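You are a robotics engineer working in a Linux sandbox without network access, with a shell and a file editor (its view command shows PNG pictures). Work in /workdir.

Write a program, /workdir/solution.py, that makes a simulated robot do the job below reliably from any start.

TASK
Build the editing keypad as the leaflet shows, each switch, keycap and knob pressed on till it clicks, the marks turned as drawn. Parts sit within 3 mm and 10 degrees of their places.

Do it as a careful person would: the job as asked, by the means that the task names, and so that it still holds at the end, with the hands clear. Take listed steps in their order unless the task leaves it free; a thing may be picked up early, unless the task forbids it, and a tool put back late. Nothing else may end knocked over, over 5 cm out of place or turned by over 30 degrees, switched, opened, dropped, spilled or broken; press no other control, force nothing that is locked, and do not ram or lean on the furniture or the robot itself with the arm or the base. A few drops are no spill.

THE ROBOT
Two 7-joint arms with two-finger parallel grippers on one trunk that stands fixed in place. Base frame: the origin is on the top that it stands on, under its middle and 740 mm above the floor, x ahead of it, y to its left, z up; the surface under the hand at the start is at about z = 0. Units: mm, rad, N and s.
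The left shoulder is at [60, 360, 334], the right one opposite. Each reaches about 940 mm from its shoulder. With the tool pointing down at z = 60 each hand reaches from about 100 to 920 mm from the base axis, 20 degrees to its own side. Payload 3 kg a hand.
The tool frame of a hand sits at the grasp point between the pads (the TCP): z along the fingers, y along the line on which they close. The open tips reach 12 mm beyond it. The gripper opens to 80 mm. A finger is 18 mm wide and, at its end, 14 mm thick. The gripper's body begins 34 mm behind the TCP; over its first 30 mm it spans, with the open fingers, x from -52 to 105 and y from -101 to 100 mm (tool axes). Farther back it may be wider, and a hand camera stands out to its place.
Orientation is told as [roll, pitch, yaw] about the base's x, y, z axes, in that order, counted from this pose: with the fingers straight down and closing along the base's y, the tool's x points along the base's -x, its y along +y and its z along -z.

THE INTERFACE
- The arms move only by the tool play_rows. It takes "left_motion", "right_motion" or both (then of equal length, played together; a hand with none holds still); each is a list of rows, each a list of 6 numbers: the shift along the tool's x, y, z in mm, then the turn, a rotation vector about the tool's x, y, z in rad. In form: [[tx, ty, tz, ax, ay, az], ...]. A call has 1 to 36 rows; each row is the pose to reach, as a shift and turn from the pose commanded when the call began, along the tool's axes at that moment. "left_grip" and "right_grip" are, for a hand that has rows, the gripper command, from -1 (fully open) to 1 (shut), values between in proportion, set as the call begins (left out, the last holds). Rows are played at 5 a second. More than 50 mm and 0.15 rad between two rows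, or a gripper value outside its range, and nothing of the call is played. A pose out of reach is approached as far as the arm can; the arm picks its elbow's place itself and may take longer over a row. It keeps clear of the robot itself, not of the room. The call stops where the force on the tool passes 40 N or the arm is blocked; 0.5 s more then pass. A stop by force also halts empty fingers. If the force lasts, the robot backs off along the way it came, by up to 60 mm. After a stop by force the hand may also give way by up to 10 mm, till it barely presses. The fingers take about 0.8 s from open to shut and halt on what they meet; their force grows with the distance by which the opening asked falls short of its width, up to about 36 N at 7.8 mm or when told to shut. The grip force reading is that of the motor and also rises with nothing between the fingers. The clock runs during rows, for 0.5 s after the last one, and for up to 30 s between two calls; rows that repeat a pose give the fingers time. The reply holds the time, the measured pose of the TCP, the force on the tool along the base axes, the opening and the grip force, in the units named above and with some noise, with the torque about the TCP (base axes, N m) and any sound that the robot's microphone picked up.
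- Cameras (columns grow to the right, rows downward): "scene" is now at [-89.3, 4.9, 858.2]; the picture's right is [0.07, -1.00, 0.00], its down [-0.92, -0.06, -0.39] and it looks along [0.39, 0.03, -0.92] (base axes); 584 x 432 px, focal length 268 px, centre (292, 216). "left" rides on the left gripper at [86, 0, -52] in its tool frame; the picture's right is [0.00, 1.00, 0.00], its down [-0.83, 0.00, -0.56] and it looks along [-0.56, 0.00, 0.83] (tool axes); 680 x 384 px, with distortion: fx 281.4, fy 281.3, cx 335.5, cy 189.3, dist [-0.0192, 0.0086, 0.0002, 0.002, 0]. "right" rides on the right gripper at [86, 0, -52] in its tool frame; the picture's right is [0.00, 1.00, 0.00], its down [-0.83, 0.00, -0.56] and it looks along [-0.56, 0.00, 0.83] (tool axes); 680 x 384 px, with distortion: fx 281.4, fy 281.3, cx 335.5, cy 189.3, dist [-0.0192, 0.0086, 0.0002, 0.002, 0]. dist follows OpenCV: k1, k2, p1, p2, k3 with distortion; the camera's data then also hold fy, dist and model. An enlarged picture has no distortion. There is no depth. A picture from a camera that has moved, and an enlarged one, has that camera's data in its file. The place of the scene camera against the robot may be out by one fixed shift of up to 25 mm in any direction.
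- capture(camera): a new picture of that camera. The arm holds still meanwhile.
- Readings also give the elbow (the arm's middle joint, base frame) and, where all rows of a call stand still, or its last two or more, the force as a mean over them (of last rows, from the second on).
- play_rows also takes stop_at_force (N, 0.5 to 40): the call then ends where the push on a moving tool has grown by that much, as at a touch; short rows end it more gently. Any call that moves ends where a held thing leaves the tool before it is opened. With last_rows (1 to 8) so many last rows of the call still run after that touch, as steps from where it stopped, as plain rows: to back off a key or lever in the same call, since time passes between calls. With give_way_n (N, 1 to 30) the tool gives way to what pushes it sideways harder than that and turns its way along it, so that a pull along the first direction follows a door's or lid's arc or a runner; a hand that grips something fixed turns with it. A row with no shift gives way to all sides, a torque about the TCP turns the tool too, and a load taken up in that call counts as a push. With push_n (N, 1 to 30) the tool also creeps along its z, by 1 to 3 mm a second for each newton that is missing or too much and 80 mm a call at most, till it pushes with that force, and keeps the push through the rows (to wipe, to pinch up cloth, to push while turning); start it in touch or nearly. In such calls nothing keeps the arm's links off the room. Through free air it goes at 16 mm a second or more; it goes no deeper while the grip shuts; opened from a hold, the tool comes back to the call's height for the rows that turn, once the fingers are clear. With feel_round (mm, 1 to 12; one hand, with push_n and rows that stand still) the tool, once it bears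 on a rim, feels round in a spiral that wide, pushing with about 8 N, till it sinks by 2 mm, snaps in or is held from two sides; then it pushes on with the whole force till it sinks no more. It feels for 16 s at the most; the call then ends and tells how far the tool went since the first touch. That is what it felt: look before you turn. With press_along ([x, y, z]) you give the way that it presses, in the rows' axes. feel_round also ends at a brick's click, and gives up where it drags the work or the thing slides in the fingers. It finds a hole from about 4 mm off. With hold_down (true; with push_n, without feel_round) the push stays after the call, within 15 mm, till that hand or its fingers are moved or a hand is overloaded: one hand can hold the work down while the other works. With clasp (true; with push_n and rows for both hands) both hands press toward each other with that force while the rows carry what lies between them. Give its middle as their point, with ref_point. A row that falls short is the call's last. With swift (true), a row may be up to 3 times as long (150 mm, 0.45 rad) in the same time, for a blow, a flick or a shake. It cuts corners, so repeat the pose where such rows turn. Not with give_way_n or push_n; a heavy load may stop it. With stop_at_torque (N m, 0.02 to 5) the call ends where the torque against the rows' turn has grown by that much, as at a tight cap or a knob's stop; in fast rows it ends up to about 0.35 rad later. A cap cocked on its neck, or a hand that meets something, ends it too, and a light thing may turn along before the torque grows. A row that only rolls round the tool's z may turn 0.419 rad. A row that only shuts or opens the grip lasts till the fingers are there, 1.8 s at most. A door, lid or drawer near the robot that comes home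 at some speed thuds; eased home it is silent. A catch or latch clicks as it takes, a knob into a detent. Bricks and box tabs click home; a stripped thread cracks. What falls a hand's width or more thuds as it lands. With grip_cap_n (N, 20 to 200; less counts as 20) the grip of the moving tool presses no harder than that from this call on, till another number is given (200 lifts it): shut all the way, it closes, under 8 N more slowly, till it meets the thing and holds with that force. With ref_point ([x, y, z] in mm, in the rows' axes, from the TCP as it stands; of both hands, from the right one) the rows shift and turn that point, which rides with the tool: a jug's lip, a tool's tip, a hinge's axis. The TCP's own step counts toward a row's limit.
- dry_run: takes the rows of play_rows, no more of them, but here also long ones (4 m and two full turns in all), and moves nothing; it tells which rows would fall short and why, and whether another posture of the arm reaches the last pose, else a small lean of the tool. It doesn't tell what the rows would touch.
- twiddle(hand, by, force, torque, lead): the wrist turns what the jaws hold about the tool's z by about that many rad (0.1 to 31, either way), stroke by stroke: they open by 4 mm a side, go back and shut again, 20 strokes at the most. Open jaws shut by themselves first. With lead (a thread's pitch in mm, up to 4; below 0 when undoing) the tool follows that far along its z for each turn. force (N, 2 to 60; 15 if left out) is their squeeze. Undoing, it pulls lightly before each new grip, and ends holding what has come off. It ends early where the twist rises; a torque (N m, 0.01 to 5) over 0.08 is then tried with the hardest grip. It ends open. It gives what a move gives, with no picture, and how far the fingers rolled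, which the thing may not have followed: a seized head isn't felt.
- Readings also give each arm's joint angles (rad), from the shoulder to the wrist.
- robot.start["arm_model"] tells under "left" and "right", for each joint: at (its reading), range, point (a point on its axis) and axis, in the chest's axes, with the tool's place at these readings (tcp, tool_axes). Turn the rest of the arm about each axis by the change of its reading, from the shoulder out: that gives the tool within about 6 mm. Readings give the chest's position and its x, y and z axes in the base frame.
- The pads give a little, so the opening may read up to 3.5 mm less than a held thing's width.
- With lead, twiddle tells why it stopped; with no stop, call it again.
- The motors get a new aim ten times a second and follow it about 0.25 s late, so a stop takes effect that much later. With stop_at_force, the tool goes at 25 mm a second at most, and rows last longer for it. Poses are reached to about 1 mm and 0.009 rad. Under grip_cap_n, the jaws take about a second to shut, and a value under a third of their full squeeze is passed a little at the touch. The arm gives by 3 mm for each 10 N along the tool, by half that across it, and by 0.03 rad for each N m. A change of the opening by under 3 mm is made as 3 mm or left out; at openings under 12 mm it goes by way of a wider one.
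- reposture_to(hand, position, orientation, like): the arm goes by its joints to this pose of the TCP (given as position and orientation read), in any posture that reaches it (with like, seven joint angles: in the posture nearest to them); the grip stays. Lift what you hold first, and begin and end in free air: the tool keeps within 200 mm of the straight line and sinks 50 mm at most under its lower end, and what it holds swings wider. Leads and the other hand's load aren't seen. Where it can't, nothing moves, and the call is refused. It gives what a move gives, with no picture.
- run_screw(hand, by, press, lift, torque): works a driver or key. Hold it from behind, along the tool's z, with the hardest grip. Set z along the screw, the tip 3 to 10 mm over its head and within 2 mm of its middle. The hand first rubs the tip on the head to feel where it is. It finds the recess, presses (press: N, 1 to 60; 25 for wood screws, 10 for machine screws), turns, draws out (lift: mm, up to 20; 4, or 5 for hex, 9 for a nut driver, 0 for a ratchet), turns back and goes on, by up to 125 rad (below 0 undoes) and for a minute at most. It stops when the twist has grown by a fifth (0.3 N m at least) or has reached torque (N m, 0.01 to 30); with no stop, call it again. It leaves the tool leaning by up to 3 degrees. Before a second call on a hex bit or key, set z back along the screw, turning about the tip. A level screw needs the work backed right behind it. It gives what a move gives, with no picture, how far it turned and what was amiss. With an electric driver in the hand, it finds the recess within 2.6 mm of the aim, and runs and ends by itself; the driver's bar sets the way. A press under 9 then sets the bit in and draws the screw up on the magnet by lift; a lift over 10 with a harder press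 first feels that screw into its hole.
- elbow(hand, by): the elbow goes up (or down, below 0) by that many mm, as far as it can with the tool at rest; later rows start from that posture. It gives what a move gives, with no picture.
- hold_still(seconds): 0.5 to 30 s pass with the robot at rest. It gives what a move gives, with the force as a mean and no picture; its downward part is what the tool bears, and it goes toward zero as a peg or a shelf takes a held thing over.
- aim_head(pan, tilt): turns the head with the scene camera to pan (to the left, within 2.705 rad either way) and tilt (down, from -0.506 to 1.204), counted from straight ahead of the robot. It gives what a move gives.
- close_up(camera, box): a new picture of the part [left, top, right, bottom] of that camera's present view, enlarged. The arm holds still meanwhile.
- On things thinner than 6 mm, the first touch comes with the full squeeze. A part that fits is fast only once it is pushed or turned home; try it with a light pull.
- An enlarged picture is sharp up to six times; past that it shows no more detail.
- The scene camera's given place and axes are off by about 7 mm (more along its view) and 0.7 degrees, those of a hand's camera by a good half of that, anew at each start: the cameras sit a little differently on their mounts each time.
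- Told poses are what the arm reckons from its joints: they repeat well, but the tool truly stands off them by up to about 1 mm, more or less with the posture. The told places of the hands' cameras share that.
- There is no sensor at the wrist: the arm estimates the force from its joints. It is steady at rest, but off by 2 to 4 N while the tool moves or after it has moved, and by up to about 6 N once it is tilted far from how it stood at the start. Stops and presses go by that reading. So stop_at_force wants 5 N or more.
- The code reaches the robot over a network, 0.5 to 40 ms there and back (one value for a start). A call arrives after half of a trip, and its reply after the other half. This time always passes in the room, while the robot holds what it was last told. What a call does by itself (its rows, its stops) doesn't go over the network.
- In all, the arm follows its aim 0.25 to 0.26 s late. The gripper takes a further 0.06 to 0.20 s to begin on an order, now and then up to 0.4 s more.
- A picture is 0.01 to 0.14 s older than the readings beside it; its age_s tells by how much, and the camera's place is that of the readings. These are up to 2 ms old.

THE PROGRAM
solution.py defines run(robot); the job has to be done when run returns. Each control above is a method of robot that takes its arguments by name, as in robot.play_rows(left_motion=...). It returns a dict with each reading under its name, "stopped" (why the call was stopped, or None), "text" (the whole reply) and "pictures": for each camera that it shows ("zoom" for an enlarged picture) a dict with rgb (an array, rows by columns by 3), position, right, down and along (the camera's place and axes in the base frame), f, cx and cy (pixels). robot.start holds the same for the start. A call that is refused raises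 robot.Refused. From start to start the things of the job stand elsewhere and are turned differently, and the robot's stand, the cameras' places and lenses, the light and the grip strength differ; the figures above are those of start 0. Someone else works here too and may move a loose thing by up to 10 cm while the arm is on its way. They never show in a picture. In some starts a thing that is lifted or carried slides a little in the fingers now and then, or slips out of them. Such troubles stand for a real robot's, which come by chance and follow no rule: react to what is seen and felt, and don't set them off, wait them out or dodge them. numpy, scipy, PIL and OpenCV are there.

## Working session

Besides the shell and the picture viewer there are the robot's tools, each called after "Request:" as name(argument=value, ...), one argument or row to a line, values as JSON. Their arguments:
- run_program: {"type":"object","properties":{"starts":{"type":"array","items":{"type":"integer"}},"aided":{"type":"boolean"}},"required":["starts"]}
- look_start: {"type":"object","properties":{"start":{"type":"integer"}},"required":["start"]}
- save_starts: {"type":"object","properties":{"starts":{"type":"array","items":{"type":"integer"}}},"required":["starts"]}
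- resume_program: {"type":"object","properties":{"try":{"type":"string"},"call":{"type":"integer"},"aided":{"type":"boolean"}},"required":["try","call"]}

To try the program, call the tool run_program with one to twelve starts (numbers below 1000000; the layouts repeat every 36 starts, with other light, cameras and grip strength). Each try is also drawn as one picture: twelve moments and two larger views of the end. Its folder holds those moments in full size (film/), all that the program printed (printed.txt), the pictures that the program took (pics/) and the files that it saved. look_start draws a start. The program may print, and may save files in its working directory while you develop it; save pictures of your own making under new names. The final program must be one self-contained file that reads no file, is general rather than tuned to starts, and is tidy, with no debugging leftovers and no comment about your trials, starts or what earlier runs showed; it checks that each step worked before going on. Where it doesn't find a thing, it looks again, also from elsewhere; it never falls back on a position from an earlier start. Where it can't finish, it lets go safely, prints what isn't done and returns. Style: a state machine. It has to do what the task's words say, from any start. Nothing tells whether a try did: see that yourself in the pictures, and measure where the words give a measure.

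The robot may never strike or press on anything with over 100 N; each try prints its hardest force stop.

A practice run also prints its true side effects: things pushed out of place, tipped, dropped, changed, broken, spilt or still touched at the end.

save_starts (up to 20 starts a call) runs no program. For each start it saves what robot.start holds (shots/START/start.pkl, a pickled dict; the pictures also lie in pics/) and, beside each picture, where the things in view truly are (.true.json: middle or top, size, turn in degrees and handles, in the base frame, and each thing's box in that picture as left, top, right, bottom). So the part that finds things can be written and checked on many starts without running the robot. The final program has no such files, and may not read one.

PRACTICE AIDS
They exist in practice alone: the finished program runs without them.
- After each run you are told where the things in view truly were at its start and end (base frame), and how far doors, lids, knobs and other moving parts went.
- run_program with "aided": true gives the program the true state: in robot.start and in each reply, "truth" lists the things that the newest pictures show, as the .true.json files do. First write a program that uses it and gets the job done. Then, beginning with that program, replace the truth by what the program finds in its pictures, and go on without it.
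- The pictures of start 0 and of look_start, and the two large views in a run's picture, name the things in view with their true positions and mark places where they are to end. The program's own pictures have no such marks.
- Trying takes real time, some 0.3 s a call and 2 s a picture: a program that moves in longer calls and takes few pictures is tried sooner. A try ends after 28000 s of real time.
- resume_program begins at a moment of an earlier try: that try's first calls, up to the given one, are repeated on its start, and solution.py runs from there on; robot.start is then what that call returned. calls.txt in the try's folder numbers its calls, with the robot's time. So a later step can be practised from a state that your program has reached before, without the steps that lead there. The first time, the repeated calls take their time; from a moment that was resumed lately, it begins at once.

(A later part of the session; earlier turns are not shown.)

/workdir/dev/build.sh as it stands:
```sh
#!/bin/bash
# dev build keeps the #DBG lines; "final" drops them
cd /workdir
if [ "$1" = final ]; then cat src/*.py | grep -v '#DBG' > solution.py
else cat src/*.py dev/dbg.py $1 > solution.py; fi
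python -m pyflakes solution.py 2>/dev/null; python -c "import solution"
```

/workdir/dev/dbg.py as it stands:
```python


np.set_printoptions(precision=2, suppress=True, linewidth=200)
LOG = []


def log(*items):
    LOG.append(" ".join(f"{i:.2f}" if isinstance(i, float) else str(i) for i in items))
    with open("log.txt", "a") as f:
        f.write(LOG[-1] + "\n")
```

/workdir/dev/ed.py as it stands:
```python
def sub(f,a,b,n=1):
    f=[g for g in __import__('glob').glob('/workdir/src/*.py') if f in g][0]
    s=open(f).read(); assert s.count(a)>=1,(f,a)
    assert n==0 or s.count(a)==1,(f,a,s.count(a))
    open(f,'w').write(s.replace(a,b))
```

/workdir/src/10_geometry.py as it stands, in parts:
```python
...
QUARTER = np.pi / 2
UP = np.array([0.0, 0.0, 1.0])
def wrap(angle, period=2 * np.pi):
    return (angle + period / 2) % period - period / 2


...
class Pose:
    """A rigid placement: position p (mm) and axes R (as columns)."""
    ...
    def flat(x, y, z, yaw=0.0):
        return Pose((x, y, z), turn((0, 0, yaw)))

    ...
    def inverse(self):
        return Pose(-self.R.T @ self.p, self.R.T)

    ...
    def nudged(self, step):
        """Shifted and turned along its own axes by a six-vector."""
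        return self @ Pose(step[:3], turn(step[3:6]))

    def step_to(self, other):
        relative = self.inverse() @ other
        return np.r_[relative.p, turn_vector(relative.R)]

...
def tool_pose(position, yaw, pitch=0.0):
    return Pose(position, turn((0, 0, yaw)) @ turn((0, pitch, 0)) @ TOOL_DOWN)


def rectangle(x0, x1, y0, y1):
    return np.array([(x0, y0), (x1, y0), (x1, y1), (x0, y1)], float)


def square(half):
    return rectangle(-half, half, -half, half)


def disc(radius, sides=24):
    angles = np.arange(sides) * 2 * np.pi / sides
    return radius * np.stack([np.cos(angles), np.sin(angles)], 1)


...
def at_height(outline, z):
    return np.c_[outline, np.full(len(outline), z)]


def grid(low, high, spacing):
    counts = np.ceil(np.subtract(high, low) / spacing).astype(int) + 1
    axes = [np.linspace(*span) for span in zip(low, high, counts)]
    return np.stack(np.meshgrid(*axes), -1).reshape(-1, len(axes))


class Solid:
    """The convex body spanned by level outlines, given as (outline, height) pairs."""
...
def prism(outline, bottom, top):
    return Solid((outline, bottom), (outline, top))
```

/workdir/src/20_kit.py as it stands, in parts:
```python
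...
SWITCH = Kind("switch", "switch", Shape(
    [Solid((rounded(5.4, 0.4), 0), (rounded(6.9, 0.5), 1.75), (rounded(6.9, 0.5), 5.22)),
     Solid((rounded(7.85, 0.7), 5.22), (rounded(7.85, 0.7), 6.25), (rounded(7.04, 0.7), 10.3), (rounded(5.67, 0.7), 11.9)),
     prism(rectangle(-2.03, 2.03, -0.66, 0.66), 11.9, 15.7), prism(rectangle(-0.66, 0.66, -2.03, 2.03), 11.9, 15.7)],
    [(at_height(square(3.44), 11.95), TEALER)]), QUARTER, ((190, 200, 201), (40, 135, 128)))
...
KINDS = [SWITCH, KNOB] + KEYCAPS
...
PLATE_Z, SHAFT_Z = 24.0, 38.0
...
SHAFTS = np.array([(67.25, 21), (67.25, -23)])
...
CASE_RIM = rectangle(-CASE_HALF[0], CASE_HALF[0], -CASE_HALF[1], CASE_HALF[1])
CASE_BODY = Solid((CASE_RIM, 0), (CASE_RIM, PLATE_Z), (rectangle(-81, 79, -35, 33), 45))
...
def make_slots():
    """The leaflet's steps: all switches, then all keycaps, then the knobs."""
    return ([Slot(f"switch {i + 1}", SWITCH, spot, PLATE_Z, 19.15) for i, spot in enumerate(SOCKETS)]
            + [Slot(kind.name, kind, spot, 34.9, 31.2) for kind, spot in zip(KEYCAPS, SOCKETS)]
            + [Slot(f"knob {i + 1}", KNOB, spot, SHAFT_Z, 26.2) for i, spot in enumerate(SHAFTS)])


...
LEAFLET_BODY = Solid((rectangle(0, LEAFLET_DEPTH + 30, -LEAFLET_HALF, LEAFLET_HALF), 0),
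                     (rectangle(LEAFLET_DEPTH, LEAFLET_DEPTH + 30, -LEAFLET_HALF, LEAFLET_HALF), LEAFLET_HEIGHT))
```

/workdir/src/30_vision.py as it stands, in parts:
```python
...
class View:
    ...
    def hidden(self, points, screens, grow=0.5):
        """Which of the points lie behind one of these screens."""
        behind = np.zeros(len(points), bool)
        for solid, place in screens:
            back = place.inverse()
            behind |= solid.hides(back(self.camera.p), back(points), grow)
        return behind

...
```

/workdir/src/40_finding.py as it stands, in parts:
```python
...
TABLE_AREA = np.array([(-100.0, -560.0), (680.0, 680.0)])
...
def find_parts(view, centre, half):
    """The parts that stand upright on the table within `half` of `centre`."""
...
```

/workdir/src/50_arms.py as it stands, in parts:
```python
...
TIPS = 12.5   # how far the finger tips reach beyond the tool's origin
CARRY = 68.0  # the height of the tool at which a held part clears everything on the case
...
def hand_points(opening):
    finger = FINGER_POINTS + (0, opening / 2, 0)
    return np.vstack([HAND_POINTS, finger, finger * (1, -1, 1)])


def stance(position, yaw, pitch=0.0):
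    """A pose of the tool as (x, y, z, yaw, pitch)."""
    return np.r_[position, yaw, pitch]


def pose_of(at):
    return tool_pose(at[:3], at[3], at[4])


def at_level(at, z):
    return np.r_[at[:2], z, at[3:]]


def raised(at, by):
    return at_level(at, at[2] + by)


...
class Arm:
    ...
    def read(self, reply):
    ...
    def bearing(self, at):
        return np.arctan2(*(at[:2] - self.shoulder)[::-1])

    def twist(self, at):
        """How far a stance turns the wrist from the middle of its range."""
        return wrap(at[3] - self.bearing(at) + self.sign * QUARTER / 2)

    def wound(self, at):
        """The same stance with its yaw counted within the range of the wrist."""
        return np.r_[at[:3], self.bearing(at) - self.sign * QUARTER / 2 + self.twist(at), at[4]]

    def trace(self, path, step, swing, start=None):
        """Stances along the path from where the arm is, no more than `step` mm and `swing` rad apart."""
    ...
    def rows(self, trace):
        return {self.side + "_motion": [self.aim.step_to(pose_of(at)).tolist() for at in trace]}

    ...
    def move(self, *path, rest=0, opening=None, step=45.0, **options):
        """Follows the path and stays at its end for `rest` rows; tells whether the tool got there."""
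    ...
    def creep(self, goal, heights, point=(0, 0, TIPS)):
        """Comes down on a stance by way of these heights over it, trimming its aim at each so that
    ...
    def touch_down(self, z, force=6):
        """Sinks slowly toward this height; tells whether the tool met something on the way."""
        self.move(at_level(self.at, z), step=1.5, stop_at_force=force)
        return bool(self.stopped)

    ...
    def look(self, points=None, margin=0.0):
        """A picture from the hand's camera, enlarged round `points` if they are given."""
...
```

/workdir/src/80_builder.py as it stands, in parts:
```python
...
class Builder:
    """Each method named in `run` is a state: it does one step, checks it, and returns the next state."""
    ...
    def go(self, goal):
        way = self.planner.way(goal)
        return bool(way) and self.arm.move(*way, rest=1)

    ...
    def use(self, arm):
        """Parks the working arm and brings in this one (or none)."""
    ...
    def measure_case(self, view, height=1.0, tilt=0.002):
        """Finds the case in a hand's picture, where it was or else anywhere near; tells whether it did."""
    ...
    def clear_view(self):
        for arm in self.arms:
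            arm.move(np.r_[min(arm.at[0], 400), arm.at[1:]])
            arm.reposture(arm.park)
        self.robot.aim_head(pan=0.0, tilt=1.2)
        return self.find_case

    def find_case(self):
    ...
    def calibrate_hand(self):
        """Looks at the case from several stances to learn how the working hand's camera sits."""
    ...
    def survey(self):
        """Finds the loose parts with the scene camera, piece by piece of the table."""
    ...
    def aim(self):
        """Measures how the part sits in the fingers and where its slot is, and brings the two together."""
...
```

```bash
cd /workdir && cat > dev/x_drag.py <<'E'

def run(robot):
    b = Builder(robot); SWITCH.tips = 3.5
    b.clear_view(); b.find_case(); b.survey(); bench = b.bench
    b.use(b.arms[1]); arm = b.arm
    if not arm.calibrated: b.calibrate_hand()
    for push, d in ((10, (25, -25, 0.0)), (18, (25, -25, 0.3)), (14, (0, 0, -0.3))):
        c0 = bench.case
        ats = [stance(c0((20, -1, PLATE_Z + TIPS)), c0.yaw + s * QUARTER) for s in (1, -1)]
        at = min(ats, key=lambda at: abs(arm.twist(at)))
        if not b.go(raised(at, 30)): print("no way"); continue
        arm.move(raised(at, 6), rest=1, opening=70); arm.touch_down(at[2] - 4)
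        z = arm.pose.p[2]
        c1 = Pose.flat(c0.p[0] + d[0], c0.p[1] + d[1], 0, c0.yaw + d[2]); P = c1 @ c0.inverse() @ pose_of(at)
        arm.move(at_level(arm.at, z), rest=3, push_n=push)
        arm.move(stance((*P.p[:2], arm.at[2]), P.yaw), step=5, rest=1, push_n=push)
        f = arm.force; arm.move(at_level(arm.at, CARRY + 20), rest=1)
        bench.case = c1; b.measure_case(arm.look())
        print("drag", push, round(z - at[2], 1), f, "miss", bench.case.p - c1.p, round(np.degrees(wrap(bench.case.yaw - c1.yaw)), 1))
    b.survey()
    for n in range(5):
        state = b.choose
        while state not in (b.press, b.search, b.finish): state = state()
        if state != b.press: break
        arm, job, slot = b.arm, b.job, b.job.slot
        arm.touch_down(job.goal[2] - 8); s1 = job.goal[2] - arm.pose.p[2]; s2 = None
        if s1 < 2.4:
            arm.move(at_level(arm.at, arm.pose.p[2]), rest=2, push_n=12, feel_round=2.5); s2 = round(job.goal[2] - arm.pose.p[2], 1)
        arm.move(at_level(arm.at, arm.pose.p[2] + .5), rest=2, opening=23)
        top = bench.case((*slot.home.p[:2], slot.home.p[2] + 15.7 + TIPS)); at = stance(top, arm.at[3])
        arm.move(raised(at, 8), rest=1); arm.move(raised(at, 8), rest=3, opening=0)
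        arm.touch_down(at[2] - 9, 22); c = arm.clicked
        print("press", round(s1, 1), s2, c, round(arm.pose.p[2] - at[2], 1), arm.force, str(arm.stopped)[30:70])
        arm.move(at_level(arm.at, CARRY), rest=1); slot.filled = True
        arm.look([top - (0, 0, 20)], 20)
E
dev/build.sh dev/x_drag.py
```

```text
(no output)
```

Request:
run_program(
  starts=[7,12],
  aided=true,
)

```text
start 7: the program ran to its end; ended at 315 s after 275 calls; force stops 4, the hardest at 40 N; side effects: none; picture: runs/021_start7/film.png
truly, at the start (base frame, mm): keypad case middle [228.0, 258.0, 19.0], turned -112.0 degrees; white keycap middle [415.0, 184.0, 5.0], turned -178.0 degrees; green keycap middle [538.0, -72.0, 5.0], turned 160.0 degrees; yellow keycap middle [389.0, 307.0, 5.0], turned 118.0 degrees; key switch middle [462.0, 165.0, 8.0], turned 138.0 degrees; key switch middle [461.0, 398.0, 8.0], turned 79.0 degrees; key switch middle [419.0, 495.0, 8.0], turned -133.0 degrees; pink keycap middle [386.0, 113.0, 5.0], turned -133.0 degrees; key switch middle [420.0, 456.0, 8.0], turned -164.0 degrees; knurled knob middle [351.0, -42.0, 9.0], turned 29.0 degrees; leaflet middle [604.0, 185.0, 133.0], turned -89.0 degrees
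truly, at the end (base frame, mm): keypad case middle [252.0, 242.0, 19.0], turned -85.0 degrees; key switch middle [152.0, 458.0, 8.0], turned 16.0 degrees; white keycap middle [415.0, 184.0, 5.0], turned -178.0 degrees; yellow keycap middle [389.0, 307.0, 5.0], turned 118.0 degrees; key switch middle [267.0, 315.0, 27.0], turned -86.0 degrees; black keycap middle [351.0, 155.0, 5.0], turned 45.0 degrees; key switch middle [242.0, 497.0, 8.0], turned 63.0 degrees; purple keycap middle [62.0, 125.0, 5.0], turned 167.0 degrees; key switch middle [269.0, 457.0, 8.0], turned 152.0 degrees; key switch middle [271.0, 265.0, 27.0], turned 5.0 degrees; blue keycap middle [378.0, 68.0, 5.0], turned 24.0 degrees; key switch middle [275.0, 216.0, 27.0], turned -175.0 degrees; pink keycap middle [386.0, 113.0, 5.0], turned -133.0 degrees; key switch middle [273.0, 240.0, 27.0], turned -176.0 degrees; knurled knob middle [316.0, 95.0, 9.0], turned 80.0 degrees; knurled knob middle [351.0, -42.0, 9.0], turned 29.0 degrees
drag 10 0.0 [-7.7  3.4 10.9] miss [-13.37  13.44  -0.31] 8.3
drag 18 0.3 [-11.2   7.7  15.8] miss [-4.42 11.98 -0.37] -3.2
drag 14 0.6 [-1.4 -1.2 -0.2] miss [-0.11 -0.19 -0.25] 17.2
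press 1.8 3.7 True -0.8 [ 0.2 -0.8  3.8]  the force on the tool changed by as muc
press 0.4 3.6 True -0.6 [-0.7 -0.1  3.4] the force on the tool changed by as much
press 2.3 4.0 True -0.6 [ 0.1 -0.2  3.2] the force on the tool changed by as much
press 0.6 3.1 True -0.4 [-4.5 -6.1 16.9]

start 12: the program ran to its end; ended at 334 s after 315 calls; force stops 5, the hardest at 40 N; side effects: none; picture: runs/021_start12/film.png
truly, at the start (base frame, mm): keypad case middle [139.0, 194.0, 19.0], turned -111.0 degrees; key switch middle [355.0, 394.0, 8.0], turned -64.0 degrees; white keycap middle [397.0, -143.0, 5.0], turned -11.0 degrees; green keycap middle [272.0, -66.0, 5.0], turned 52.0 degrees; black keycap middle [206.0, -58.0, 5.0], turned -129.0 degrees; purple keycap middle [186.0, -162.0, 5.0], turned 115.0 degrees; red keycap middle [257.0, -130.0, 5.0], turned -42.0 degrees; blue keycap middle [269.0, 114.0, 5.0], turned 66.0 degrees; pink keycap middle [36.0, -117.0, 5.0], turned -104.0 degrees; orange keycap middle [5.0, 90.0, 5.0], turned 42.0 degrees; knurled knob middle [296.0, 235.0, 9.0], turned -18.0 degrees; knurled knob middle [349.0, 190.0, 9.0], turned -149.0 degrees; leaflet middle [497.0, 145.0, 133.0], turned -90.0 degrees
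truly, at the end (base frame, mm): keypad case middle [167.0, 171.0, 19.0], turned -90.0 degrees; key switch middle [355.0, 394.0, 8.0], turned -64.0 degrees; key switch middle [186.0, 405.0, 8.0], turned -131.0 degrees; green keycap middle [272.0, -66.0, 5.0], turned 52.0 degrees; key switch middle [144.0, 193.0, 27.0], turned -91.0 degrees; yellow keycap middle [257.0, 158.0, 5.0], turned -51.0 degrees; key switch middle [188.0, 194.0, 27.0], turned -90.0 degrees; black keycap middle [206.0, -58.0, 5.0], turned -129.0 degrees; key switch middle [188.0, 169.0, 27.0], turned -90.0 degrees; red keycap middle [257.0, -130.0, 5.0], turned -42.0 degrees; blue keycap middle [269.0, 114.0, 5.0], turned 66.0 degrees; key switch middle [188.0, 144.0, 27.0], turned -91.0 degrees; pink keycap middle [36.0, -117.0, 5.0], turned -104.0 degrees; key switch middle [188.0, 219.0, 27.0], turned -90.0 degrees; orange keycap middle [5.0, 90.0, 5.0], turned 42.0 degrees; knurled knob middle [296.0, 235.0, 9.0], turned -18.0 degrees
drag 10 -0.6 [-3.   4.   9.9] miss [-12.32  11.28   0.02] 6.4
drag 18 -0.2 [-3.7  0.2 20. ] miss [-3.79 12.25  0.25] -4.0
drag 14 -0.5 [-0.3 -2.8  5.9] miss [ 0.25 -0.26  0.34] 17.1
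press 1.8 4.3 True -0.3 [ 0.3 -0.4  3. ]  the force on the tool changed by as muc
press 1.3 4.2 True -0.7 [-0.3 -0.5  3.4] : the force on the tool changed by as mu
press 1.4 3.9 True -0.7 [ 0.4 -1.3  2.5] : the force on the tool changed by as mu
press 3.9 None True -0.8 [-2.9 -5.6 20. ] 
press 1.9 4.1 True -0.8 [-1.7 -5.9 18.6]
```

```bash
cd /workdir && cat > dev/x_drag.py <<'E'

def run(robot):
    b = Builder(robot)
    b.clear_view(); b.find_case(); bench = b.bench
    b.use(b.arms[1]); arm = b.arm
    if not arm.calibrated: b.calibrate_hand()
    for depth, d in ((3, (25, -25, 0.0)), (5, (25, -25, 0.3)), (5, (0, 0, -0.3)), (7, (-20, 20, -0.2)), (None, (20, -20, 0.3)), (None, (0, 0, -0.3))):
        c0 = bench.case
        if depth: ats = [stance(c0((0, -1, PLATE_Z + TIPS)), c0.yaw + s * QUARTER) for s in (1, -1)]
        else: ats = [stance(c0((67.25, -1, PLATE_Z + TIPS + 4)), c0.yaw + s * np.pi) for s in (0, 1)]
        at = min(ats, key=lambda at: abs(arm.twist(at)))
        if not b.go(raised(at, 30)): print("no way"); continue
        arm.move(raised(at, 6), rest=1, opening=70)
        c1 = Pose.flat(c0.p[0] + d[0], c0.p[1] + d[1], 0, c0.yaw + d[2]); P = c1 @ c0.inverse() @ pose_of(at)
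        if depth: arm.move(raised(at, -depth), step=1, rest=1)
        else: arm.move(at); arm.move(at, rest=3, opening=0)
        f0 = arm.force; end = stance((*P.p[:2], arm.at[2]), arm.at[3] + d[2])
        arm.move(*np.linspace(arm.at, end, 12), rest=2)
        f = arm.force; w = arm.width; arm.move(arm.at, rest=2, opening=70); arm.move(at_level(arm.at, CARRY + 20), rest=1)
        bench.case = c1; b.measure_case(arm.look())
        print("drag", depth, w, f0, f, "miss", bench.case.p - c1.p, round(np.degrees(wrap(bench.case.yaw - c1.yaw)), 1))
E
dev/build.sh dev/x_drag.py
```

```text
(no output)
```

Request:
run_program(
  starts=[7,12],
  aided=true,
)

```text
start 7: the program ran to its end; ended at 146 s after 131 calls; force stops 1, the hardest at 40 N; side effects: none; picture: runs/022_start7/film.png
truly, at the start (base frame, mm): keypad case middle [228.0, 258.0, 19.0], turned -112.0 degrees; white keycap middle [415.0, 184.0, 5.0], turned -178.0 degrees; green keycap middle [538.0, -72.0, 5.0], turned 160.0 degrees; yellow keycap middle [389.0, 307.0, 5.0], turned 118.0 degrees; key switch middle [462.0, 165.0, 8.0], turned 138.0 degrees; key switch middle [461.0, 398.0, 8.0], turned 79.0 degrees; key switch middle [419.0, 495.0, 8.0], turned -133.0 degrees; pink keycap middle [386.0, 113.0, 5.0], turned -133.0 degrees; key switch middle [420.0, 456.0, 8.0], turned -164.0 degrees; knurled knob middle [351.0, -42.0, 9.0], turned 29.0 degrees; leaflet middle [604.0, 185.0, 133.0], turned -89.0 degrees
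truly, at the end (base frame, mm): keypad case middle [229.0, 175.0, 19.0], turned -108.0 degrees; white keycap middle [415.0, 184.0, 5.0], turned -178.0 degrees; yellow keycap middle [389.0, 307.0, 5.0], turned 118.0 degrees; key switch middle [462.0, 165.0, 8.0], turned 138.0 degrees; black keycap middle [351.0, 155.0, 5.0], turned 45.0 degrees; key switch middle [242.0, 497.0, 8.0], turned 63.0 degrees; purple keycap middle [62.0, 125.0, 5.0], turned 167.0 degrees; key switch middle [269.0, 457.0, 8.0], turned 152.0 degrees; blue keycap middle [378.0, 68.0, 5.0], turned 24.0 degrees; pink keycap middle [386.0, 113.0, 5.0], turned -133.0 degrees; knurled knob middle [316.0, 95.0, 9.0], turned 80.0 degrees; leaflet middle [604.0, 185.0, 133.0], turned -89.0 degrees
drag 3 69.7 [-1.4  0.   3.1] [-3.   4.2  2.3] miss [-24.69  22.76   0.22] 0.1
drag 5 69.9 [-1.4 -4.2  7.8] [-5.9  2.3  8.5] miss [-23.75  23.73   0.14] -16.4
drag 5 69.7 [-0.6 -2.3  7.7] [0.4 0.  8.2] miss [0.01 0.05 0.38] 17.3
drag 7 69.9 [ 0.5 -4.  13.2] [0.  1.7 0. ] miss [ 17.49 -19.39   0.38] 10.2
drag None 49.6 [-0.1 -0.2 -0.6] [-2.4  3.1  0.3] miss [ 0.94 -0.24  0.44] 0.3
drag None 49.6 [-0.7  2.1  0.3] [-2.7 -0.5 -0.2] miss [-2.54  0.96  0.51] 3.2

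start 12: the program ran to its end; ended at 87 s after 65 calls; force stops 0; side effects: none; picture: runs/022_start12/film.png
truly, at the start (base frame, mm): keypad case middle [139.0, 194.0, 19.0], turned -111.0 degrees; key switch middle [355.0, 394.0, 8.0], turned -64.0 degrees; white keycap middle [397.0, -143.0, 5.0], turned -11.0 degrees; green keycap middle [272.0, -66.0, 5.0], turned 52.0 degrees; black keycap middle [206.0, -58.0, 5.0], turned -129.0 degrees; purple keycap middle [186.0, -162.0, 5.0], turned 115.0 degrees; red keycap middle [257.0, -130.0, 5.0], turned -42.0 degrees; blue keycap middle [269.0, 114.0, 5.0], turned 66.0 degrees; pink keycap middle [36.0, -117.0, 5.0], turned -104.0 degrees; orange keycap middle [5.0, 90.0, 5.0], turned 42.0 degrees; knurled knob middle [296.0, 235.0, 9.0], turned -18.0 degrees; knurled knob middle [349.0, 190.0, 9.0], turned -149.0 degrees; leaflet middle [497.0, 145.0, 133.0], turned -90.0 degrees
truly, at the end (base frame, mm): keypad case middle [156.0, 176.0, 19.0], turned -107.0 degrees; key switch middle [186.0, 405.0, 8.0], turned -131.0 degrees; green keycap middle [272.0, -66.0, 5.0], turned 52.0 degrees; key switch middle [204.0, 328.0, 8.0], turned -80.0 degrees; yellow keycap middle [257.0, 158.0, 5.0], turned -51.0 degrees; key switch middle [273.0, 368.0, 8.0], turned -60.0 degrees; black keycap middle [206.0, -58.0, 5.0], turned -129.0 degrees; key switch middle [326.0, 87.0, 8.0], turned -166.0 degrees; purple keycap middle [186.0, -162.0, 5.0], turned 115.0 degrees; red keycap middle [257.0, -130.0, 5.0], turned -42.0 degrees; blue keycap middle [269.0, 114.0, 5.0], turned 66.0 degrees; key switch middle [322.0, 309.0, 8.0], turned -83.0 degrees; pink keycap middle [36.0, -117.0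, 5.0], turned -104.0 degrees; key switch middle [257.0, 236.0, 8.0], turned -171.0 degrees; orange keycap middle [5.0, 90.0, 5.0], turned 42.0 degrees; knurled knob middle [296.0, 235.0, 9.0], turned -18.0 degrees
no way
no way
no way
no way
drag None 49.6 [-2.6 -1.7  2.1] [-1.3  0.8 -0.4] miss [1.24 0.11 0.49] -0.2
drag None 49.6 [-1.2 -0.3 -0.1] [-0.5 -1.5  0.1] miss [-4.25  1.57  0.77] 4.4
```

```bash
cd /workdir && grep "    case\|^find\|fix\|  \. " runs/022_start7/log.txt | cut -c1-150 | awk 'NR%2==1 || NR>16'; grep "    case" runs/021_start7/log.txt | sed -n '1p;13,16p' | cut -c1-60
```

```text
    case [225.97 257.63   2.74] -111.81 [-0.36  0.03 -0.81] [-22.36   0.96   2.74]
    case [228.35 250.06   3.75] -111.86 [ 0.11 -0.35 -0.19] [-0.18 -5.1   0.71]
    case [233.63 243.77   2.7 ] -111.02 [-0.06 -0.46 -0.07] [ 1.7  -2.99 -1.05]
    case [224.62 220.49   2.8 ] -111.02 [ 0.   -0.36  0.12] [ 2.96 -3.01 -0.31]
    case [226.57 220.42   0.37] -111.86 [-0.2  -0.63 -0.85] [ 4.45 -0.47  0.21]
    case [217.45 196.83  -0.25] -111.80 [ 0.3  -0.54  0.16] [ 4.94  3.89 -0.96]
    case [213.08 201.65   0.13] -111.94 [ 0.14 -0.09 -0.11] [-3.87  4.33 -0.65]
    fix right 6 [ 3.3  -0.42 -0.84] [ 0.12  0.33 -0.3 ] [212.79 197.16   0.59] -111.43 0.03
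    case [214.35 193.65   0.14] -110.57 [  0.03  -0.1  -16.44] [-23.75  23.73   0.14]
    case [214.36 193.7    0.38] -110.44 [-0.05 -0.13 17.31] [0.01 0.05 0.38]
   . right 119.20 stopped in row 9 (right hand): the force on the tool passed its limit at 40 N (the readings are from after the stop); the commanded 
    case [211.85 194.31   0.38] -111.70 [ 0.01 -0.05 10.2 ] [ 17.49 -19.39   0.38]
    case [232.79 174.07   0.44] -94.18 [ 0.04 -0.08  0.33] [ 0.94 -0.24  0.44]
    case [230.26 175.04   0.51] -108.21 [ 0.04 -0.15  3.17] [-2.54  0.96  0.51]
    case [225.61 257.73   3.07] -111.83 [-0.38  0.12 -0.83] 
    case [261.87 233.52  -0.37] -89.84 [ 0.02 -0.05 -3.24] [
    case [261.76 233.34  -0.25] -89.87 [ 0.01 -0.09 17.16] [
    case [261.44 234.09   0.59] -89.83 [ 0.02 -0.09  0.04] [
    case [262.38 235.36   0.43] -89.03 [ 0.05 -0.11  0.8 ] [
```

```bash
cd /workdir && grep -v "^      x" runs/022_start7/log.txt | head -24 | cut -c1-110;  echo; grep -v "^      x" runs/021_start7/log.txt | head -22 | cut -c1-70
```

```text
    case [225.97 257.63   2.74] -111.81 [-0.36  0.03 -0.81] [-22.36   0.96   2.74]
    case [228.53 255.16   3.04] -111.67 [-0.54 -0.32  0.13] [ 2.55 -2.47  0.3 ]
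    case [228.35 250.06   3.75] -111.86 [ 0.11 -0.35 -0.19] [-0.18 -5.1   0.71]
    case [231.93 246.76   3.75] -110.95 [-0.06 -0.49  0.91] [ 3.58 -3.3   0.  ]
    case [233.63 243.77   2.7 ] -111.02 [-0.06 -0.46 -0.07] [ 1.7  -2.99 -1.05]
    agreed [0.01, 0.38, 0.82, 0.32, 0.13]
    case [221.66 223.5    3.11] -111.14 [   0.33    0.62 -177.14] [-53.34 -96.5    3.11]
   ASTRAY [ 0.8   1.29 -0.4   0.   -0.01 -0.03] {}
    case [224.62 220.49   2.8 ] -111.02 [ 0.   -0.36  0.12] [ 2.96 -3.01 -0.31]
    agreed [0.8, 0.82]
    fix left 2 [ 0.36 -0.11  3.  ] [-0.14  0.16  0.06] [222.13 220.89   0.16] -111.01 0.01
    agreed [0.0]
    scene [ 99.19  49.08 -19.3 ] [0. 0. 0.] True leaflet [477.66  89.27   0.  ] 0.54
   ASTRAY [-80.41 -66.2   69.     0.01  -0.01  -0.04] {}
    case [226.57 220.42   0.37] -111.86 [-0.2  -0.63 -0.85] [ 4.45 -0.47  0.21]
    case [212.52 192.94   0.71] -111.96 [-0.2  -0.14 -0.1 ] [-14.06 -27.47   0.34]
    case [217.45 196.83  -0.25] -111.80 [ 0.3  -0.54  0.16] [ 4.94  3.89 -0.96]
    case [216.96 197.32   0.78] -111.83 [ 0.12 -0.12 -0.03] [-0.5   0.48  1.03]
    case [213.08 201.65   0.13] -111.94 [ 0.14 -0.09 -0.11] [-3.87  4.33 -0.65]
    case [208.56 198.2    0.32] -111.83 [-0.18 -0.    0.1 ] [-4.53 -3.45  0.19]
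    agreed [1.0, 1.0, 1.0, 0.98, 0.99, 1.0]
    fix right 6 [ 3.3  -0.42 -0.84] [ 0.12  0.33 -0.3 ] [212.79 197.16   0.59] -111.43 0.03
    case [213.1  194.92   0.22] -111.32 [ 0.08 -0.08  0.11] [-24.69  22.76   0.22]
   ASTRAY [-0.38 -0.52 -4.68  0.   -0.    0.  ] {}

    case [225.61 257.73   3.07] -111.83 [-0.38  0.12 -0.83] [-22.72   
    case [228.62 255.29   3.  ] -111.69 [-0.59 -0.4   0.14] [ 3.01 -2.
    case [228.34 258.44   3.9 ] -111.68 [ 0.09 -0.06  0.01] [-0.28  3.
    case [230.04 261.34   3.82] -111.69 [ 0.28 -0.33 -0.01] [ 1.69  2.
    case [232.   258.35   2.68] -111.70 [ 0.12 -0.45 -0.  ] [ 1.96 -2.
    agreed [0.48, 0.72, 1.0, 0.96, 0.98]
    fix left 5 [1.11 0.09 3.65] [-0.25 -0.08  0.35] [229.68 258.36   0
    agreed [1.0]
    scene [-1.29 11.61 -7.41] [-0.28 -0.   -0.36] False leaflet [511.4
    parts [('orang', 203, -169), ('purpl', 64, 125), ('blue ', 378, 69
    case [234.36 258.22   0.56] -112.48 [-0.01 -0.65 -0.49] [ 4.68 -0.
    case [230.17 253.92   0.31] -112.49 [-0.12 -0.19 -0.01] [-4.2  -4.
    case [234.64 258.02   0.12] -112.46 [ 0.1  -0.62  0.03] [ 4.47  4.
    case [233.64 258.01   0.52] -112.44 [ 0.13 -0.16  0.02] [-1.   -0.
    case [230.06 262.6    0.17] -112.52 [ 0.04 -0.03 -0.08] [-3.59  4.
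    case [225.81 259.2    0.48] -112.43 [-0.15  0.02  0.09] [-4.25 -3.
    agreed [1.0, 1.0, 1.0, 0.97, 0.98, 1.0]
    fix right 6 [ 3.37 -0.76 -0.27] [ 0.12  0.28 -0.29] [229.67 258.1 
   . right 79.70 stopped in row 7 (right hand): the force on the tool 
   ASTRAY [-4.32 -0.47  0.    0.   -0.01  0.  ] {}
   ASTRAY [-0.03  0.28  5.   -0.   -0.   -0.  ] {}
    case [241.3  246.55  -0.31] -103.79 [ 0.01 -0.04  8.27] [-13.37  1
```

```bash
cd /workdir && cp -r src src_v1 && python - <<'E'
import sys; sys.path.insert(0,'dev')
from ed import sub
sub('20_','''        self.outline = square(self.width / 2) if period else disc(self.width / 2, 16)
        self.body = prism(self.outline, 0, self.top)
''','''        self.points, self.middle = np.vstack([solid.points for solid in shape.solids]), self.top / 2 * UP
        self.body = prism(square(self.width / 2) if period else disc(self.width / 2, 16), 0, self.top)
''')
sub('20_','"switch": (12.0, 15.7, 15.7, 7.3)','"switch": (12.0, 15.7, 15.7, 3.5)')
sub('20_','''CASE_BODY = Solid((CASE_RIM, 0), (CASE_RIM, PLATE_Z), (rectangle(-81, 79, -35, 33), 45))
''','''CASE_BODY = prism(CASE_RIM, 0, PLATE_Z)
SHAFT_BODIES = [Solid((disc(6.2, 8) + spot, PLATE_Z), (disc(3.2, 8) + spot, SHAFT_Z)) for spot in SHAFTS]
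''')
sub('20_','self.filled, self.tries = False, 0','self.filled = False')
sub('40_','''    """A loose part as last seen."""

    def __init__(self, kind, pose, score):
        self.kind, self.pose, self.score = kind, pose, score
''','''    """A loose part as last seen."""

    def __init__(self, kind, pose, score):
        self.kind, self.pose, self.score = kind, pose, score
        self.middle, self.bottom = pose(kind.middle), pose(kind.points)[:, 2].min()
        self.standing = pose.R[2, 2] > 0.98 and self.bottom < 3  # upright on the table
''')
sub('50_','''def at_level(at, z):''','''def stance_of(pose):
    return stance(pose.p, pose.yaw, np.arcsin(pose.R[2, 0]))


def at_level(at, z):''')
sub('50_','''        return stance(self.aim.p, self.aim.yaw, np.arcsin(self.aim.R[2, 0]))
''','''        return stance_of(self.aim)

    @property
    def holding(self):
        return self.width > 6
''')
sub('50_','''        self.stopped, self.clicked = reply["stopped"], "snap" in str(reply.get("heard"))
''','''        self.stopped = reply["stopped"]
        self.clicked = self.clicked or "snap" in str(reply.get("heard"))
''')
sub('50_','''        self.read(robot.start)
''','''        self.clicked = False
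        self.read(robot.start)
''')
sub('50_','''        self.force = np.array(reply[self.side + "_contact_force"])
''','''        self.force = np.array(reply[self.side + "_contact_force"])  #DBG
''')
sub('50_','''        except self.robot.Refused as r:
            log("   reposture refused", r)  #DBG
''','''        except self.robot.Refused:
            log("   reposture refused")  #DBG
''')
sub('50_','''            if not self.stopped and (np.linalg.norm(miss[:3]) > 3''','''            if not self.stopped and "push_n" not in options and (np.linalg.norm(miss[:3]) > 3''')
sub('50_','''    def creep(self, goal, heights, point=(0, 0, TIPS)):''','''    def creep(self, goal, heights, point):''')
sub('50_','''    def touch_down(self, z, force=6):
        """Sinks slowly toward this height; tells whether the tool met something on the way."""
        self.move(at_level(self.at, z), step=1.5, stop_at_force=force)
        return bool(self.stopped)
''','''    def touch_down(self, z, force=6):
        """Sinks slowly toward this height until the tool meets something with this force."""
        self.move(at_level(self.at, z), step=1.3, stop_at_force=force)

    def grip(self, opening):
        """Takes any load off the tool, then opens or shuts the fingers."""
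        if self.pose.p[2] - self.at[2] > 1:
            self.move(at_level(self.at, self.pose.p[2]))
        self.move(raised(self.at, 0.4 if opening else 0), rest=2, opening=opening)

    def rise(self, z=CARRY):
        """Goes straight up to this height, unless the tool is there already."""
        return self.at[2] > z - 1 or self.move(at_level(self.at, z), step=20, rest=1)
''')
E
cat > src/60_bench.py <<'E'


# ---------------------------------------------------------------- the bench

class Bench:
    """What is known of the things on the table, and how much room they leave."""

    def __init__(self, shoulders):
        self.slots, self.parts, self.case, self.leaflet = make_slots(), [], None, None
        self.posts = [(shoulder, 100.0) for shoulder in shoulders] + [(np.zeros(2), 50.0)]  # arm bases and mast
        self.leaflet_margin = 45.0

    def keypad(self):
        """The case and all that is on it, as (solid, pose) pairs."""
        return ([(body, self.case) for body in (CASE_BODY, *SHAFT_BODIES)]
                + [(slot.kind.body, self.case @ slot.home) for slot in self.slots if slot.filled])

    def screens(self):
        return self.keypad() + [(LEAFLET_BODY, self.leaflet)] * bool(self.leaflet)

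    def add(self, found):
        self.parts = found + [part for part in self.parts
                              if all(np.linalg.norm(part.middle - new.middle) > 14 for new in found)]

    def note(self, view, centre, half):
        """Takes in the standing parts that a view shows within `half` of `centre`, and returns them."""
        found = [part for part in find_parts(view, centre, half) if self.on_table(part.pose.p)
                 and not view.hidden(part.pose([(0, 0, part.kind.face)]), self.screens() + view.screens, 3.0)[0]]
        self.add(found)
        return found

    def on_table(self, points):
        """Which of the points lie over the table, and not over the robot."""
        points = points[..., :2]
        return np.all([np.all((points > TABLE_AREA[0]) & (points < TABLE_AREA[1]), -1)]
                      + [np.linalg.norm(points - post, axis=-1) > 0.9 * radius for post, radius in self.posts], 0)

    def fixed_room(self, points):
        """By how much the points clear the table, the robot and the leaflet."""
        gaps = [points[:, 2].min()]
        gaps += [np.linalg.norm(points[:, :2] - post, axis=1).min() - radius for post, radius in self.posts]
        if self.leaflet:
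            gaps.append(LEAFLET_BODY.gap(self.leaflet.inverse()(points)) - self.leaflet_margin)
        return min(gaps)

    def room(self, at, opening, spare=None):
        """By how much the hand in a stance clears everything but the part `spare`."""
        points = pose_of(at)(hand_points(opening))
        gaps, low = [self.fixed_room(points)], points[points[:, 2] < 66]
        for body, pose in self.keypad() + [(part.kind.body, part.pose) for part in self.parts if part is not spare]:
            near = low[np.linalg.norm(low - pose(body.middle), axis=1) < body.radius + 3]
            if len(near):
                gaps.append(body.gap(pose.inverse()(near)) - 0.7)
        return min(gaps)

    def free_spots(self, near, spare=None, cases=()):
        """A few places on the table with plenty of room round them, in easy reach of both arms, best first.
        `cases` are further poses of the case to keep away from."""
        spots = grid((180, -260), (420, 300), 10)
        gaps = [(np.linalg.norm(spots - post, axis=1) - 2 * radius - 120) / 4 for post, radius in self.posts]
        gaps += [np.linalg.norm(spots - part.middle[:2], axis=1) - 48 for part in self.parts if part is not spare]
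        gaps += [CASE_BODY.gaps(case.inverse()(at_height(spots, 1))) - 60 for case in (self.case, *cases)]
        if self.leaflet:
            gaps.append(LEAFLET_BODY.gaps(self.leaflet.inverse()(at_height(spots, 1))) - 85)
        merit = np.minimum(np.min(gaps, 0), 8) - 0.02 * np.linalg.norm(spots - near[:2], axis=1)
        chosen = []
        for spot in spots[np.argsort(-merit)]:
            if all(np.linalg.norm(spot - other) > 60 for other in chosen):
                chosen.append(spot)
            if len(chosen) == 4:
                return chosen

    def in_the_way(self, case):
        """The loose parts that the case would meet on its way to this pose."""
        step = self.case.step_to(case)
        poses = [self.case.nudged(share * step) for share in (0.25, 0.5, 0.75, 1)]
        return [part for part in self.parts if any(CASE_BODY.gap(pose.inverse()([part.middle])) < 20 for pose in poses)]

    def empty_slots(self):
        return [slot for slot in self.slots if not slot.filled]

    def next_slots(self):
        """The empty slots of the first step of the leaflet that isn't done."""
        empty = self.empty_slots()
        return [slot for slot in empty if slot.kind.group == empty[0].kind.group]

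    def missing(self):
        """The kinds of which fewer loose parts are known than are needed."""
        return [kind for kind in KINDS if sum(part.kind is kind for part in self.parts)
                < sum(slot.kind is kind for slot in self.empty_slots())]
E
cat > src/70_plans.py <<'E'


# ---------------------------------------------------------------- plans

PLAY = 7.5  # how much wider than a part the fingers open for it
PITCHES = (-0.5, 0.85)  # beyond these the camera or the back of the hand meets the table
# Ways to lean the hand: its pitch, and by how much it stays short of the part's middle.
LEANS = ((0, 0), (-0.3, 2), (0.35, 2), (0.6, 4), (-0.5, 5), (0.85, 8), (-0.5, 10), (0.85, 13))
SKEWS = (0, 0.2, -0.2, 0.4, -0.4, 0.6, -0.6)


class Grip:
    """A way to take something: the tool's stance, and the thing's width between the fingers."""

    def __init__(self, at, width, awkwardness):
        self.at, self.width, self.opening, self.awkwardness = at, width, width + PLAY, awkwardness


def grips(points, yaws, tips, skews=(0,)):
    """Grips on the body that the points span, with the tool at about one of these yaws and the finger tips
    at one of these heights; the upright and square ones first."""
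    found, middle = [], (points.min(0) + points.max(0))[:2] / 2
    for yaw, skew, (pitch, short), z in itertools.product(yaws, skews, LEANS, tips):
        ahead = np.array([np.cos(yaw + skew), np.sin(yaw + skew)])
        height = z + TIPS * np.cos(pitch) + 9 * abs(np.sin(pitch))
        found.append(Grip(stance((*middle + np.sign(pitch) * short * ahead, height), yaw + skew, pitch),
                          np.ptp(points[:, :2] @ (-ahead[1], ahead[0])),
                          abs(pitch) + 1.5 * abs(skew) + 0.04 * short + 0.15 * (z - tips[0])))
    return sorted(found, key=lambda grip: grip.awkwardness)


def part_grips(part):
    """Grips that close on two opposite sides of a part, however it lies."""
    kind, axes = part.kind, part.pose.R.T
    if kind.period:
        sides = [axis for axis in axes[:2] if abs(axis[2]) < 0.72]
    else:
        sides = disc(1)[:12] if abs(axes[2, 2]) > 0.9 else [np.cross(axes[2], UP)]
    yaws = [np.arctan2(side[1], side[0]) + flip for side in sides for flip in (QUARTER, -QUARTER)]
    tips = [kind.tips, 1.0] if part.standing else part.bottom + np.array([1.0, 3.5, 6.0])
    return grips(part.pose(kind.points), yaws, tips, SKEWS if len(sides) < 3 else (0,))


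class Job:
    """One carry: the arm takes the part with this grip to the stance `goal`, over a slot or on a free spot.
    Without a part, it slides the case by its shafts."""

    def __init__(self, part, grip, goal, slot=None):
        self.part, self.grip, self.goal, self.slot = part, grip, goal, slot
        self.held = part and pose_of(grip.at).inverse() @ part.pose  # the part's pose in the tool's axes
        self.way, self.tries = None, 0


class Planner:
    """Finds ways and jobs for one arm that keep clear of the bench and that the arm can reach."""

    def __init__(self, arm, bench):
        self.arm, self.bench = arm, bench
        self.setbacks = []  # the stances in which something went wrong

    def mistrust(self, at):
        return sum(np.linalg.norm((at - bad)[:2]) < 12 and abs(wrap(at[3] - bad[3])) + abs(at[4] - bad[4]) < 0.25
                   for bad in self.setbacks)

    def reaches(self, at, margin=0.0):
        """Whether a stance lies within the span of the arm and the turn of its wrist."""
        wrist = pose_of(at)((0, 0, -200))
        span = np.linalg.norm(wrist[:2] - self.arm.shoulder)
        return abs(self.arm.twist(at)) < 2.8 and 240 + margin < span < 800 and self.mistrust(at) < 2

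    def fits(self, at, opening, spare=None):
        return self.reaches(at) and self.bench.room(at, opening, spare) > 0

    def way(self, goal, before=()):
        """Waypoints to above `goal`, from where the arm is or from the end of the path `before`; or None."""
        arm, over = self.arm, at_level(goal, max(CARRY, min(goal[2] + 30, 90), goal[2]))
        start = before[-1] if before else arm.at
        hub = np.r_[arm.ready[:2], max(start[2], over[2])]
        for path in ([over], [np.r_[hub, start[3:]], np.r_[hub, goal[3:]], over]):
            least = min(0, self.bench.room(start, 40) - 1)
            if all(self.bench.room(at, 40) > least for at in arm.trace(path, 30, 0.2, start)):
                trouble = arm.trouble([*before, *path, goal])
                if trouble: log("      x", arm.side, goal, len(path), str(trouble)[:150])  #DBG
                if not trouble:
                    return path
        return None

    def viewpoints(self, point, height):
        """Stances from which the hand's camera looks down on a point, each from another side."""
        outward = Pose.flat(*point[:2], height, self.arm.bearing(point))
        for yaw in outward.yaw + self.arm.sign * np.array([0, -1.9, 1.5, -1, -2.8]):
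            stances = [stance(outward((beyond, aside, 0)), yaw, pitch) for beyond, aside, pitch in (
                (0, 0, 0.15), (50, 0, 0), (50, 0, 0.5), (-50, 0, 0.15), (0, 60, 0), (0, -60, 0), (110, 0, 0.3))]
            yield from [at for at in stances if self.fits(at, 80)][:1]

    def over_slot(self, slot, case, margin=0.0):
        """The stances in which the fingers can bring a part into a slot: they close across the rows."""
        position = case((*slot.home.p[:2], slot.rim + slot.kind.tips + TIPS))
        stances = [stance(position, case.yaw + yaw) for yaw in (0, np.pi)]
        return [at for at in stances
                if self.reaches(at, margin) and self.bench.fixed_room(pose_of(at)(hand_points(30))) > margin]

    def fitting(self, slots):
        """Jobs that take a standing part straight to one of these slots, the handiest first."""
        arm, case, choices = self.arm, self.bench.case, []
        takes = [(part, grip) for part in self.bench.parts if part.standing and part.kind.group == slots[0].kind.group
                 for grip in part_grips(part) if grip.awkwardness == 0 and self.fits(grip.at, grip.opening, part)]
        for rank, slot in enumerate(slots):
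            for goal, (part, grip) in itertools.product(self.over_slot(slot, case), takes):
                yaw, period = part.pose.yaw + goal[3] - grip.at[3], part.kind.period
                if part.kind is slot.kind and (not period or abs(wrap(yaw - case.yaw, period)) < 0.1):
                    turns = np.abs(np.diff([arm.wound(at)[3] for at in (arm.at, grip.at, goal)])).sum()
                    cost = (rank + turns + 0.3 * abs(arm.twist(goal)) + np.linalg.norm((grip.at - goal)[:2]) / 200
                            + 5 * (self.mistrust(grip.at) + self.mistrust(goal)))
                    choices.append((cost, Job(part, grip, goal, slot)))
        return [job for _, job in sorted(choices, key=lambda choice: choice[0])]

    def landings(self, part, held, opening, pitch, spots):
        """Stances of this pitch that set a held part on one of the spots, the easiest for the wrist first."""
        found = []
        for rank, spot in enumerate(spots):
            for yaw in self.bench.case.yaw + np.arange(4) * QUARTER:
                tool = tool_pose((0, 0, 0), yaw, pitch)
                lowest = min((tool @ held)(part.kind.points)[:, 2].min(), tool(hand_points(opening))[:, 2].min() - 0.5)
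                at = stance((*spot - (tool @ held)(part.kind.middle)[:2], -lowest), yaw, pitch)
                if self.fits(at, opening + 4, part):
                    found.append((abs(self.arm.twist(at)) + 0.7 * rank, at))
        return [at for _, at in sorted(found, key=lambda entry: entry[0])]

    def shifting(self, part, spots):
        """Jobs that bring a part to one of these spots, and as far toward upright as the hand can roll it."""
        choices = []
        for grip in part_grips(part):
            axis = pose_of(grip.at).R.T @ part.pose.R[:, 2]
            level = np.arctan2(axis[0], -axis[2])  # the pitch at which the part would stand upright
            pitch = np.clip(level, *PITCHES)
            left = 0 if abs(level - pitch) < 0.1 else abs(level - pitch)
            choices.append((grip.awkwardness + 3 * left + 2 * self.mistrust(grip.at), grip, pitch))
        for _, grip, pitch in sorted(choices, key=lambda choice: choice[0]):
            if self.fits(grip.at, grip.opening, part):
                held = pose_of(grip.at).inverse() @ part.pose
                for goal in self.landings(part, held, grip.opening, pitch, spots)[:2]:
                    yield Job(part, grip, goal)

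    def sliding(self, target):
        """Jobs that slide the case to this pose by both its shafts, or else by one."""
        case, choices = self.bench.case, []
        ends = [case(at_height(disc(3, 8) + spot, SHAFT_Z)) for spot in SHAFTS]
        choices += grips(np.vstack(ends), (case.yaw, case.yaw + np.pi), [PLATE_Z + 5])
        for end in ends:
            choices += grips(end, np.arange(12) * np.pi / 6, [PLATE_Z + 5])
        for grip in choices:
            grip.opening += 5
            goal = stance_of(target @ case.inverse() @ pose_of(grip.at))
            if (self.fits(grip.at, grip.opening) and self.reaches(goal)
                    and self.bench.fixed_room(pose_of(goal)(hand_points(grip.opening))) > 0):
                yield Job(None, grip, goal)

    def first_possible(self, jobs):
        """The first of the jobs for which the arm has a way to the thing and on to the goal."""
        ways, refusals = {}, collections.Counter()
        for job in jobs:
            at, goal = job.grip.at.tobytes(), job.goal.tobytes()
            if refusals[goal] < 2 and len(ways) < 25:
                job.way = ways[at] = ways[at] if at in ways else self.way(job.grip.at)
                if job.way and self.way(job.goal, job.way + [job.grip.at, job.way[-1]]):
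                    return job
                refusals[goal] += bool(job.way)
                if job.way and job.slot:
                    self.setbacks.append(job.goal)
        return None
E
python - <<'E'
import sys; sys.path.insert(0,'/workdir/dev')
from ed import sub
sub('10_','import itertools\n','import collections\nimport itertools\n')
sub('10_','''
    def gap(self, points):
        """How near the points come to the body, at the least."""
        return float((points @ self.planes[:, :3].T + self.planes[:, 3]).max(1).min())
''','''        self.middle = self.points.mean(0)
        self.radius = np.linalg.norm(self.points - self.middle, axis=1).max()

    def gaps(self, points):
        """How far each point lies outside the body, at the least."""
        return (points @ self.planes[:, :3].T + self.planes[:, 3]).max(1)

    def gap(self, points):
        return float(self.gaps(points).min())
''')
E
```

```text
(no output)
```

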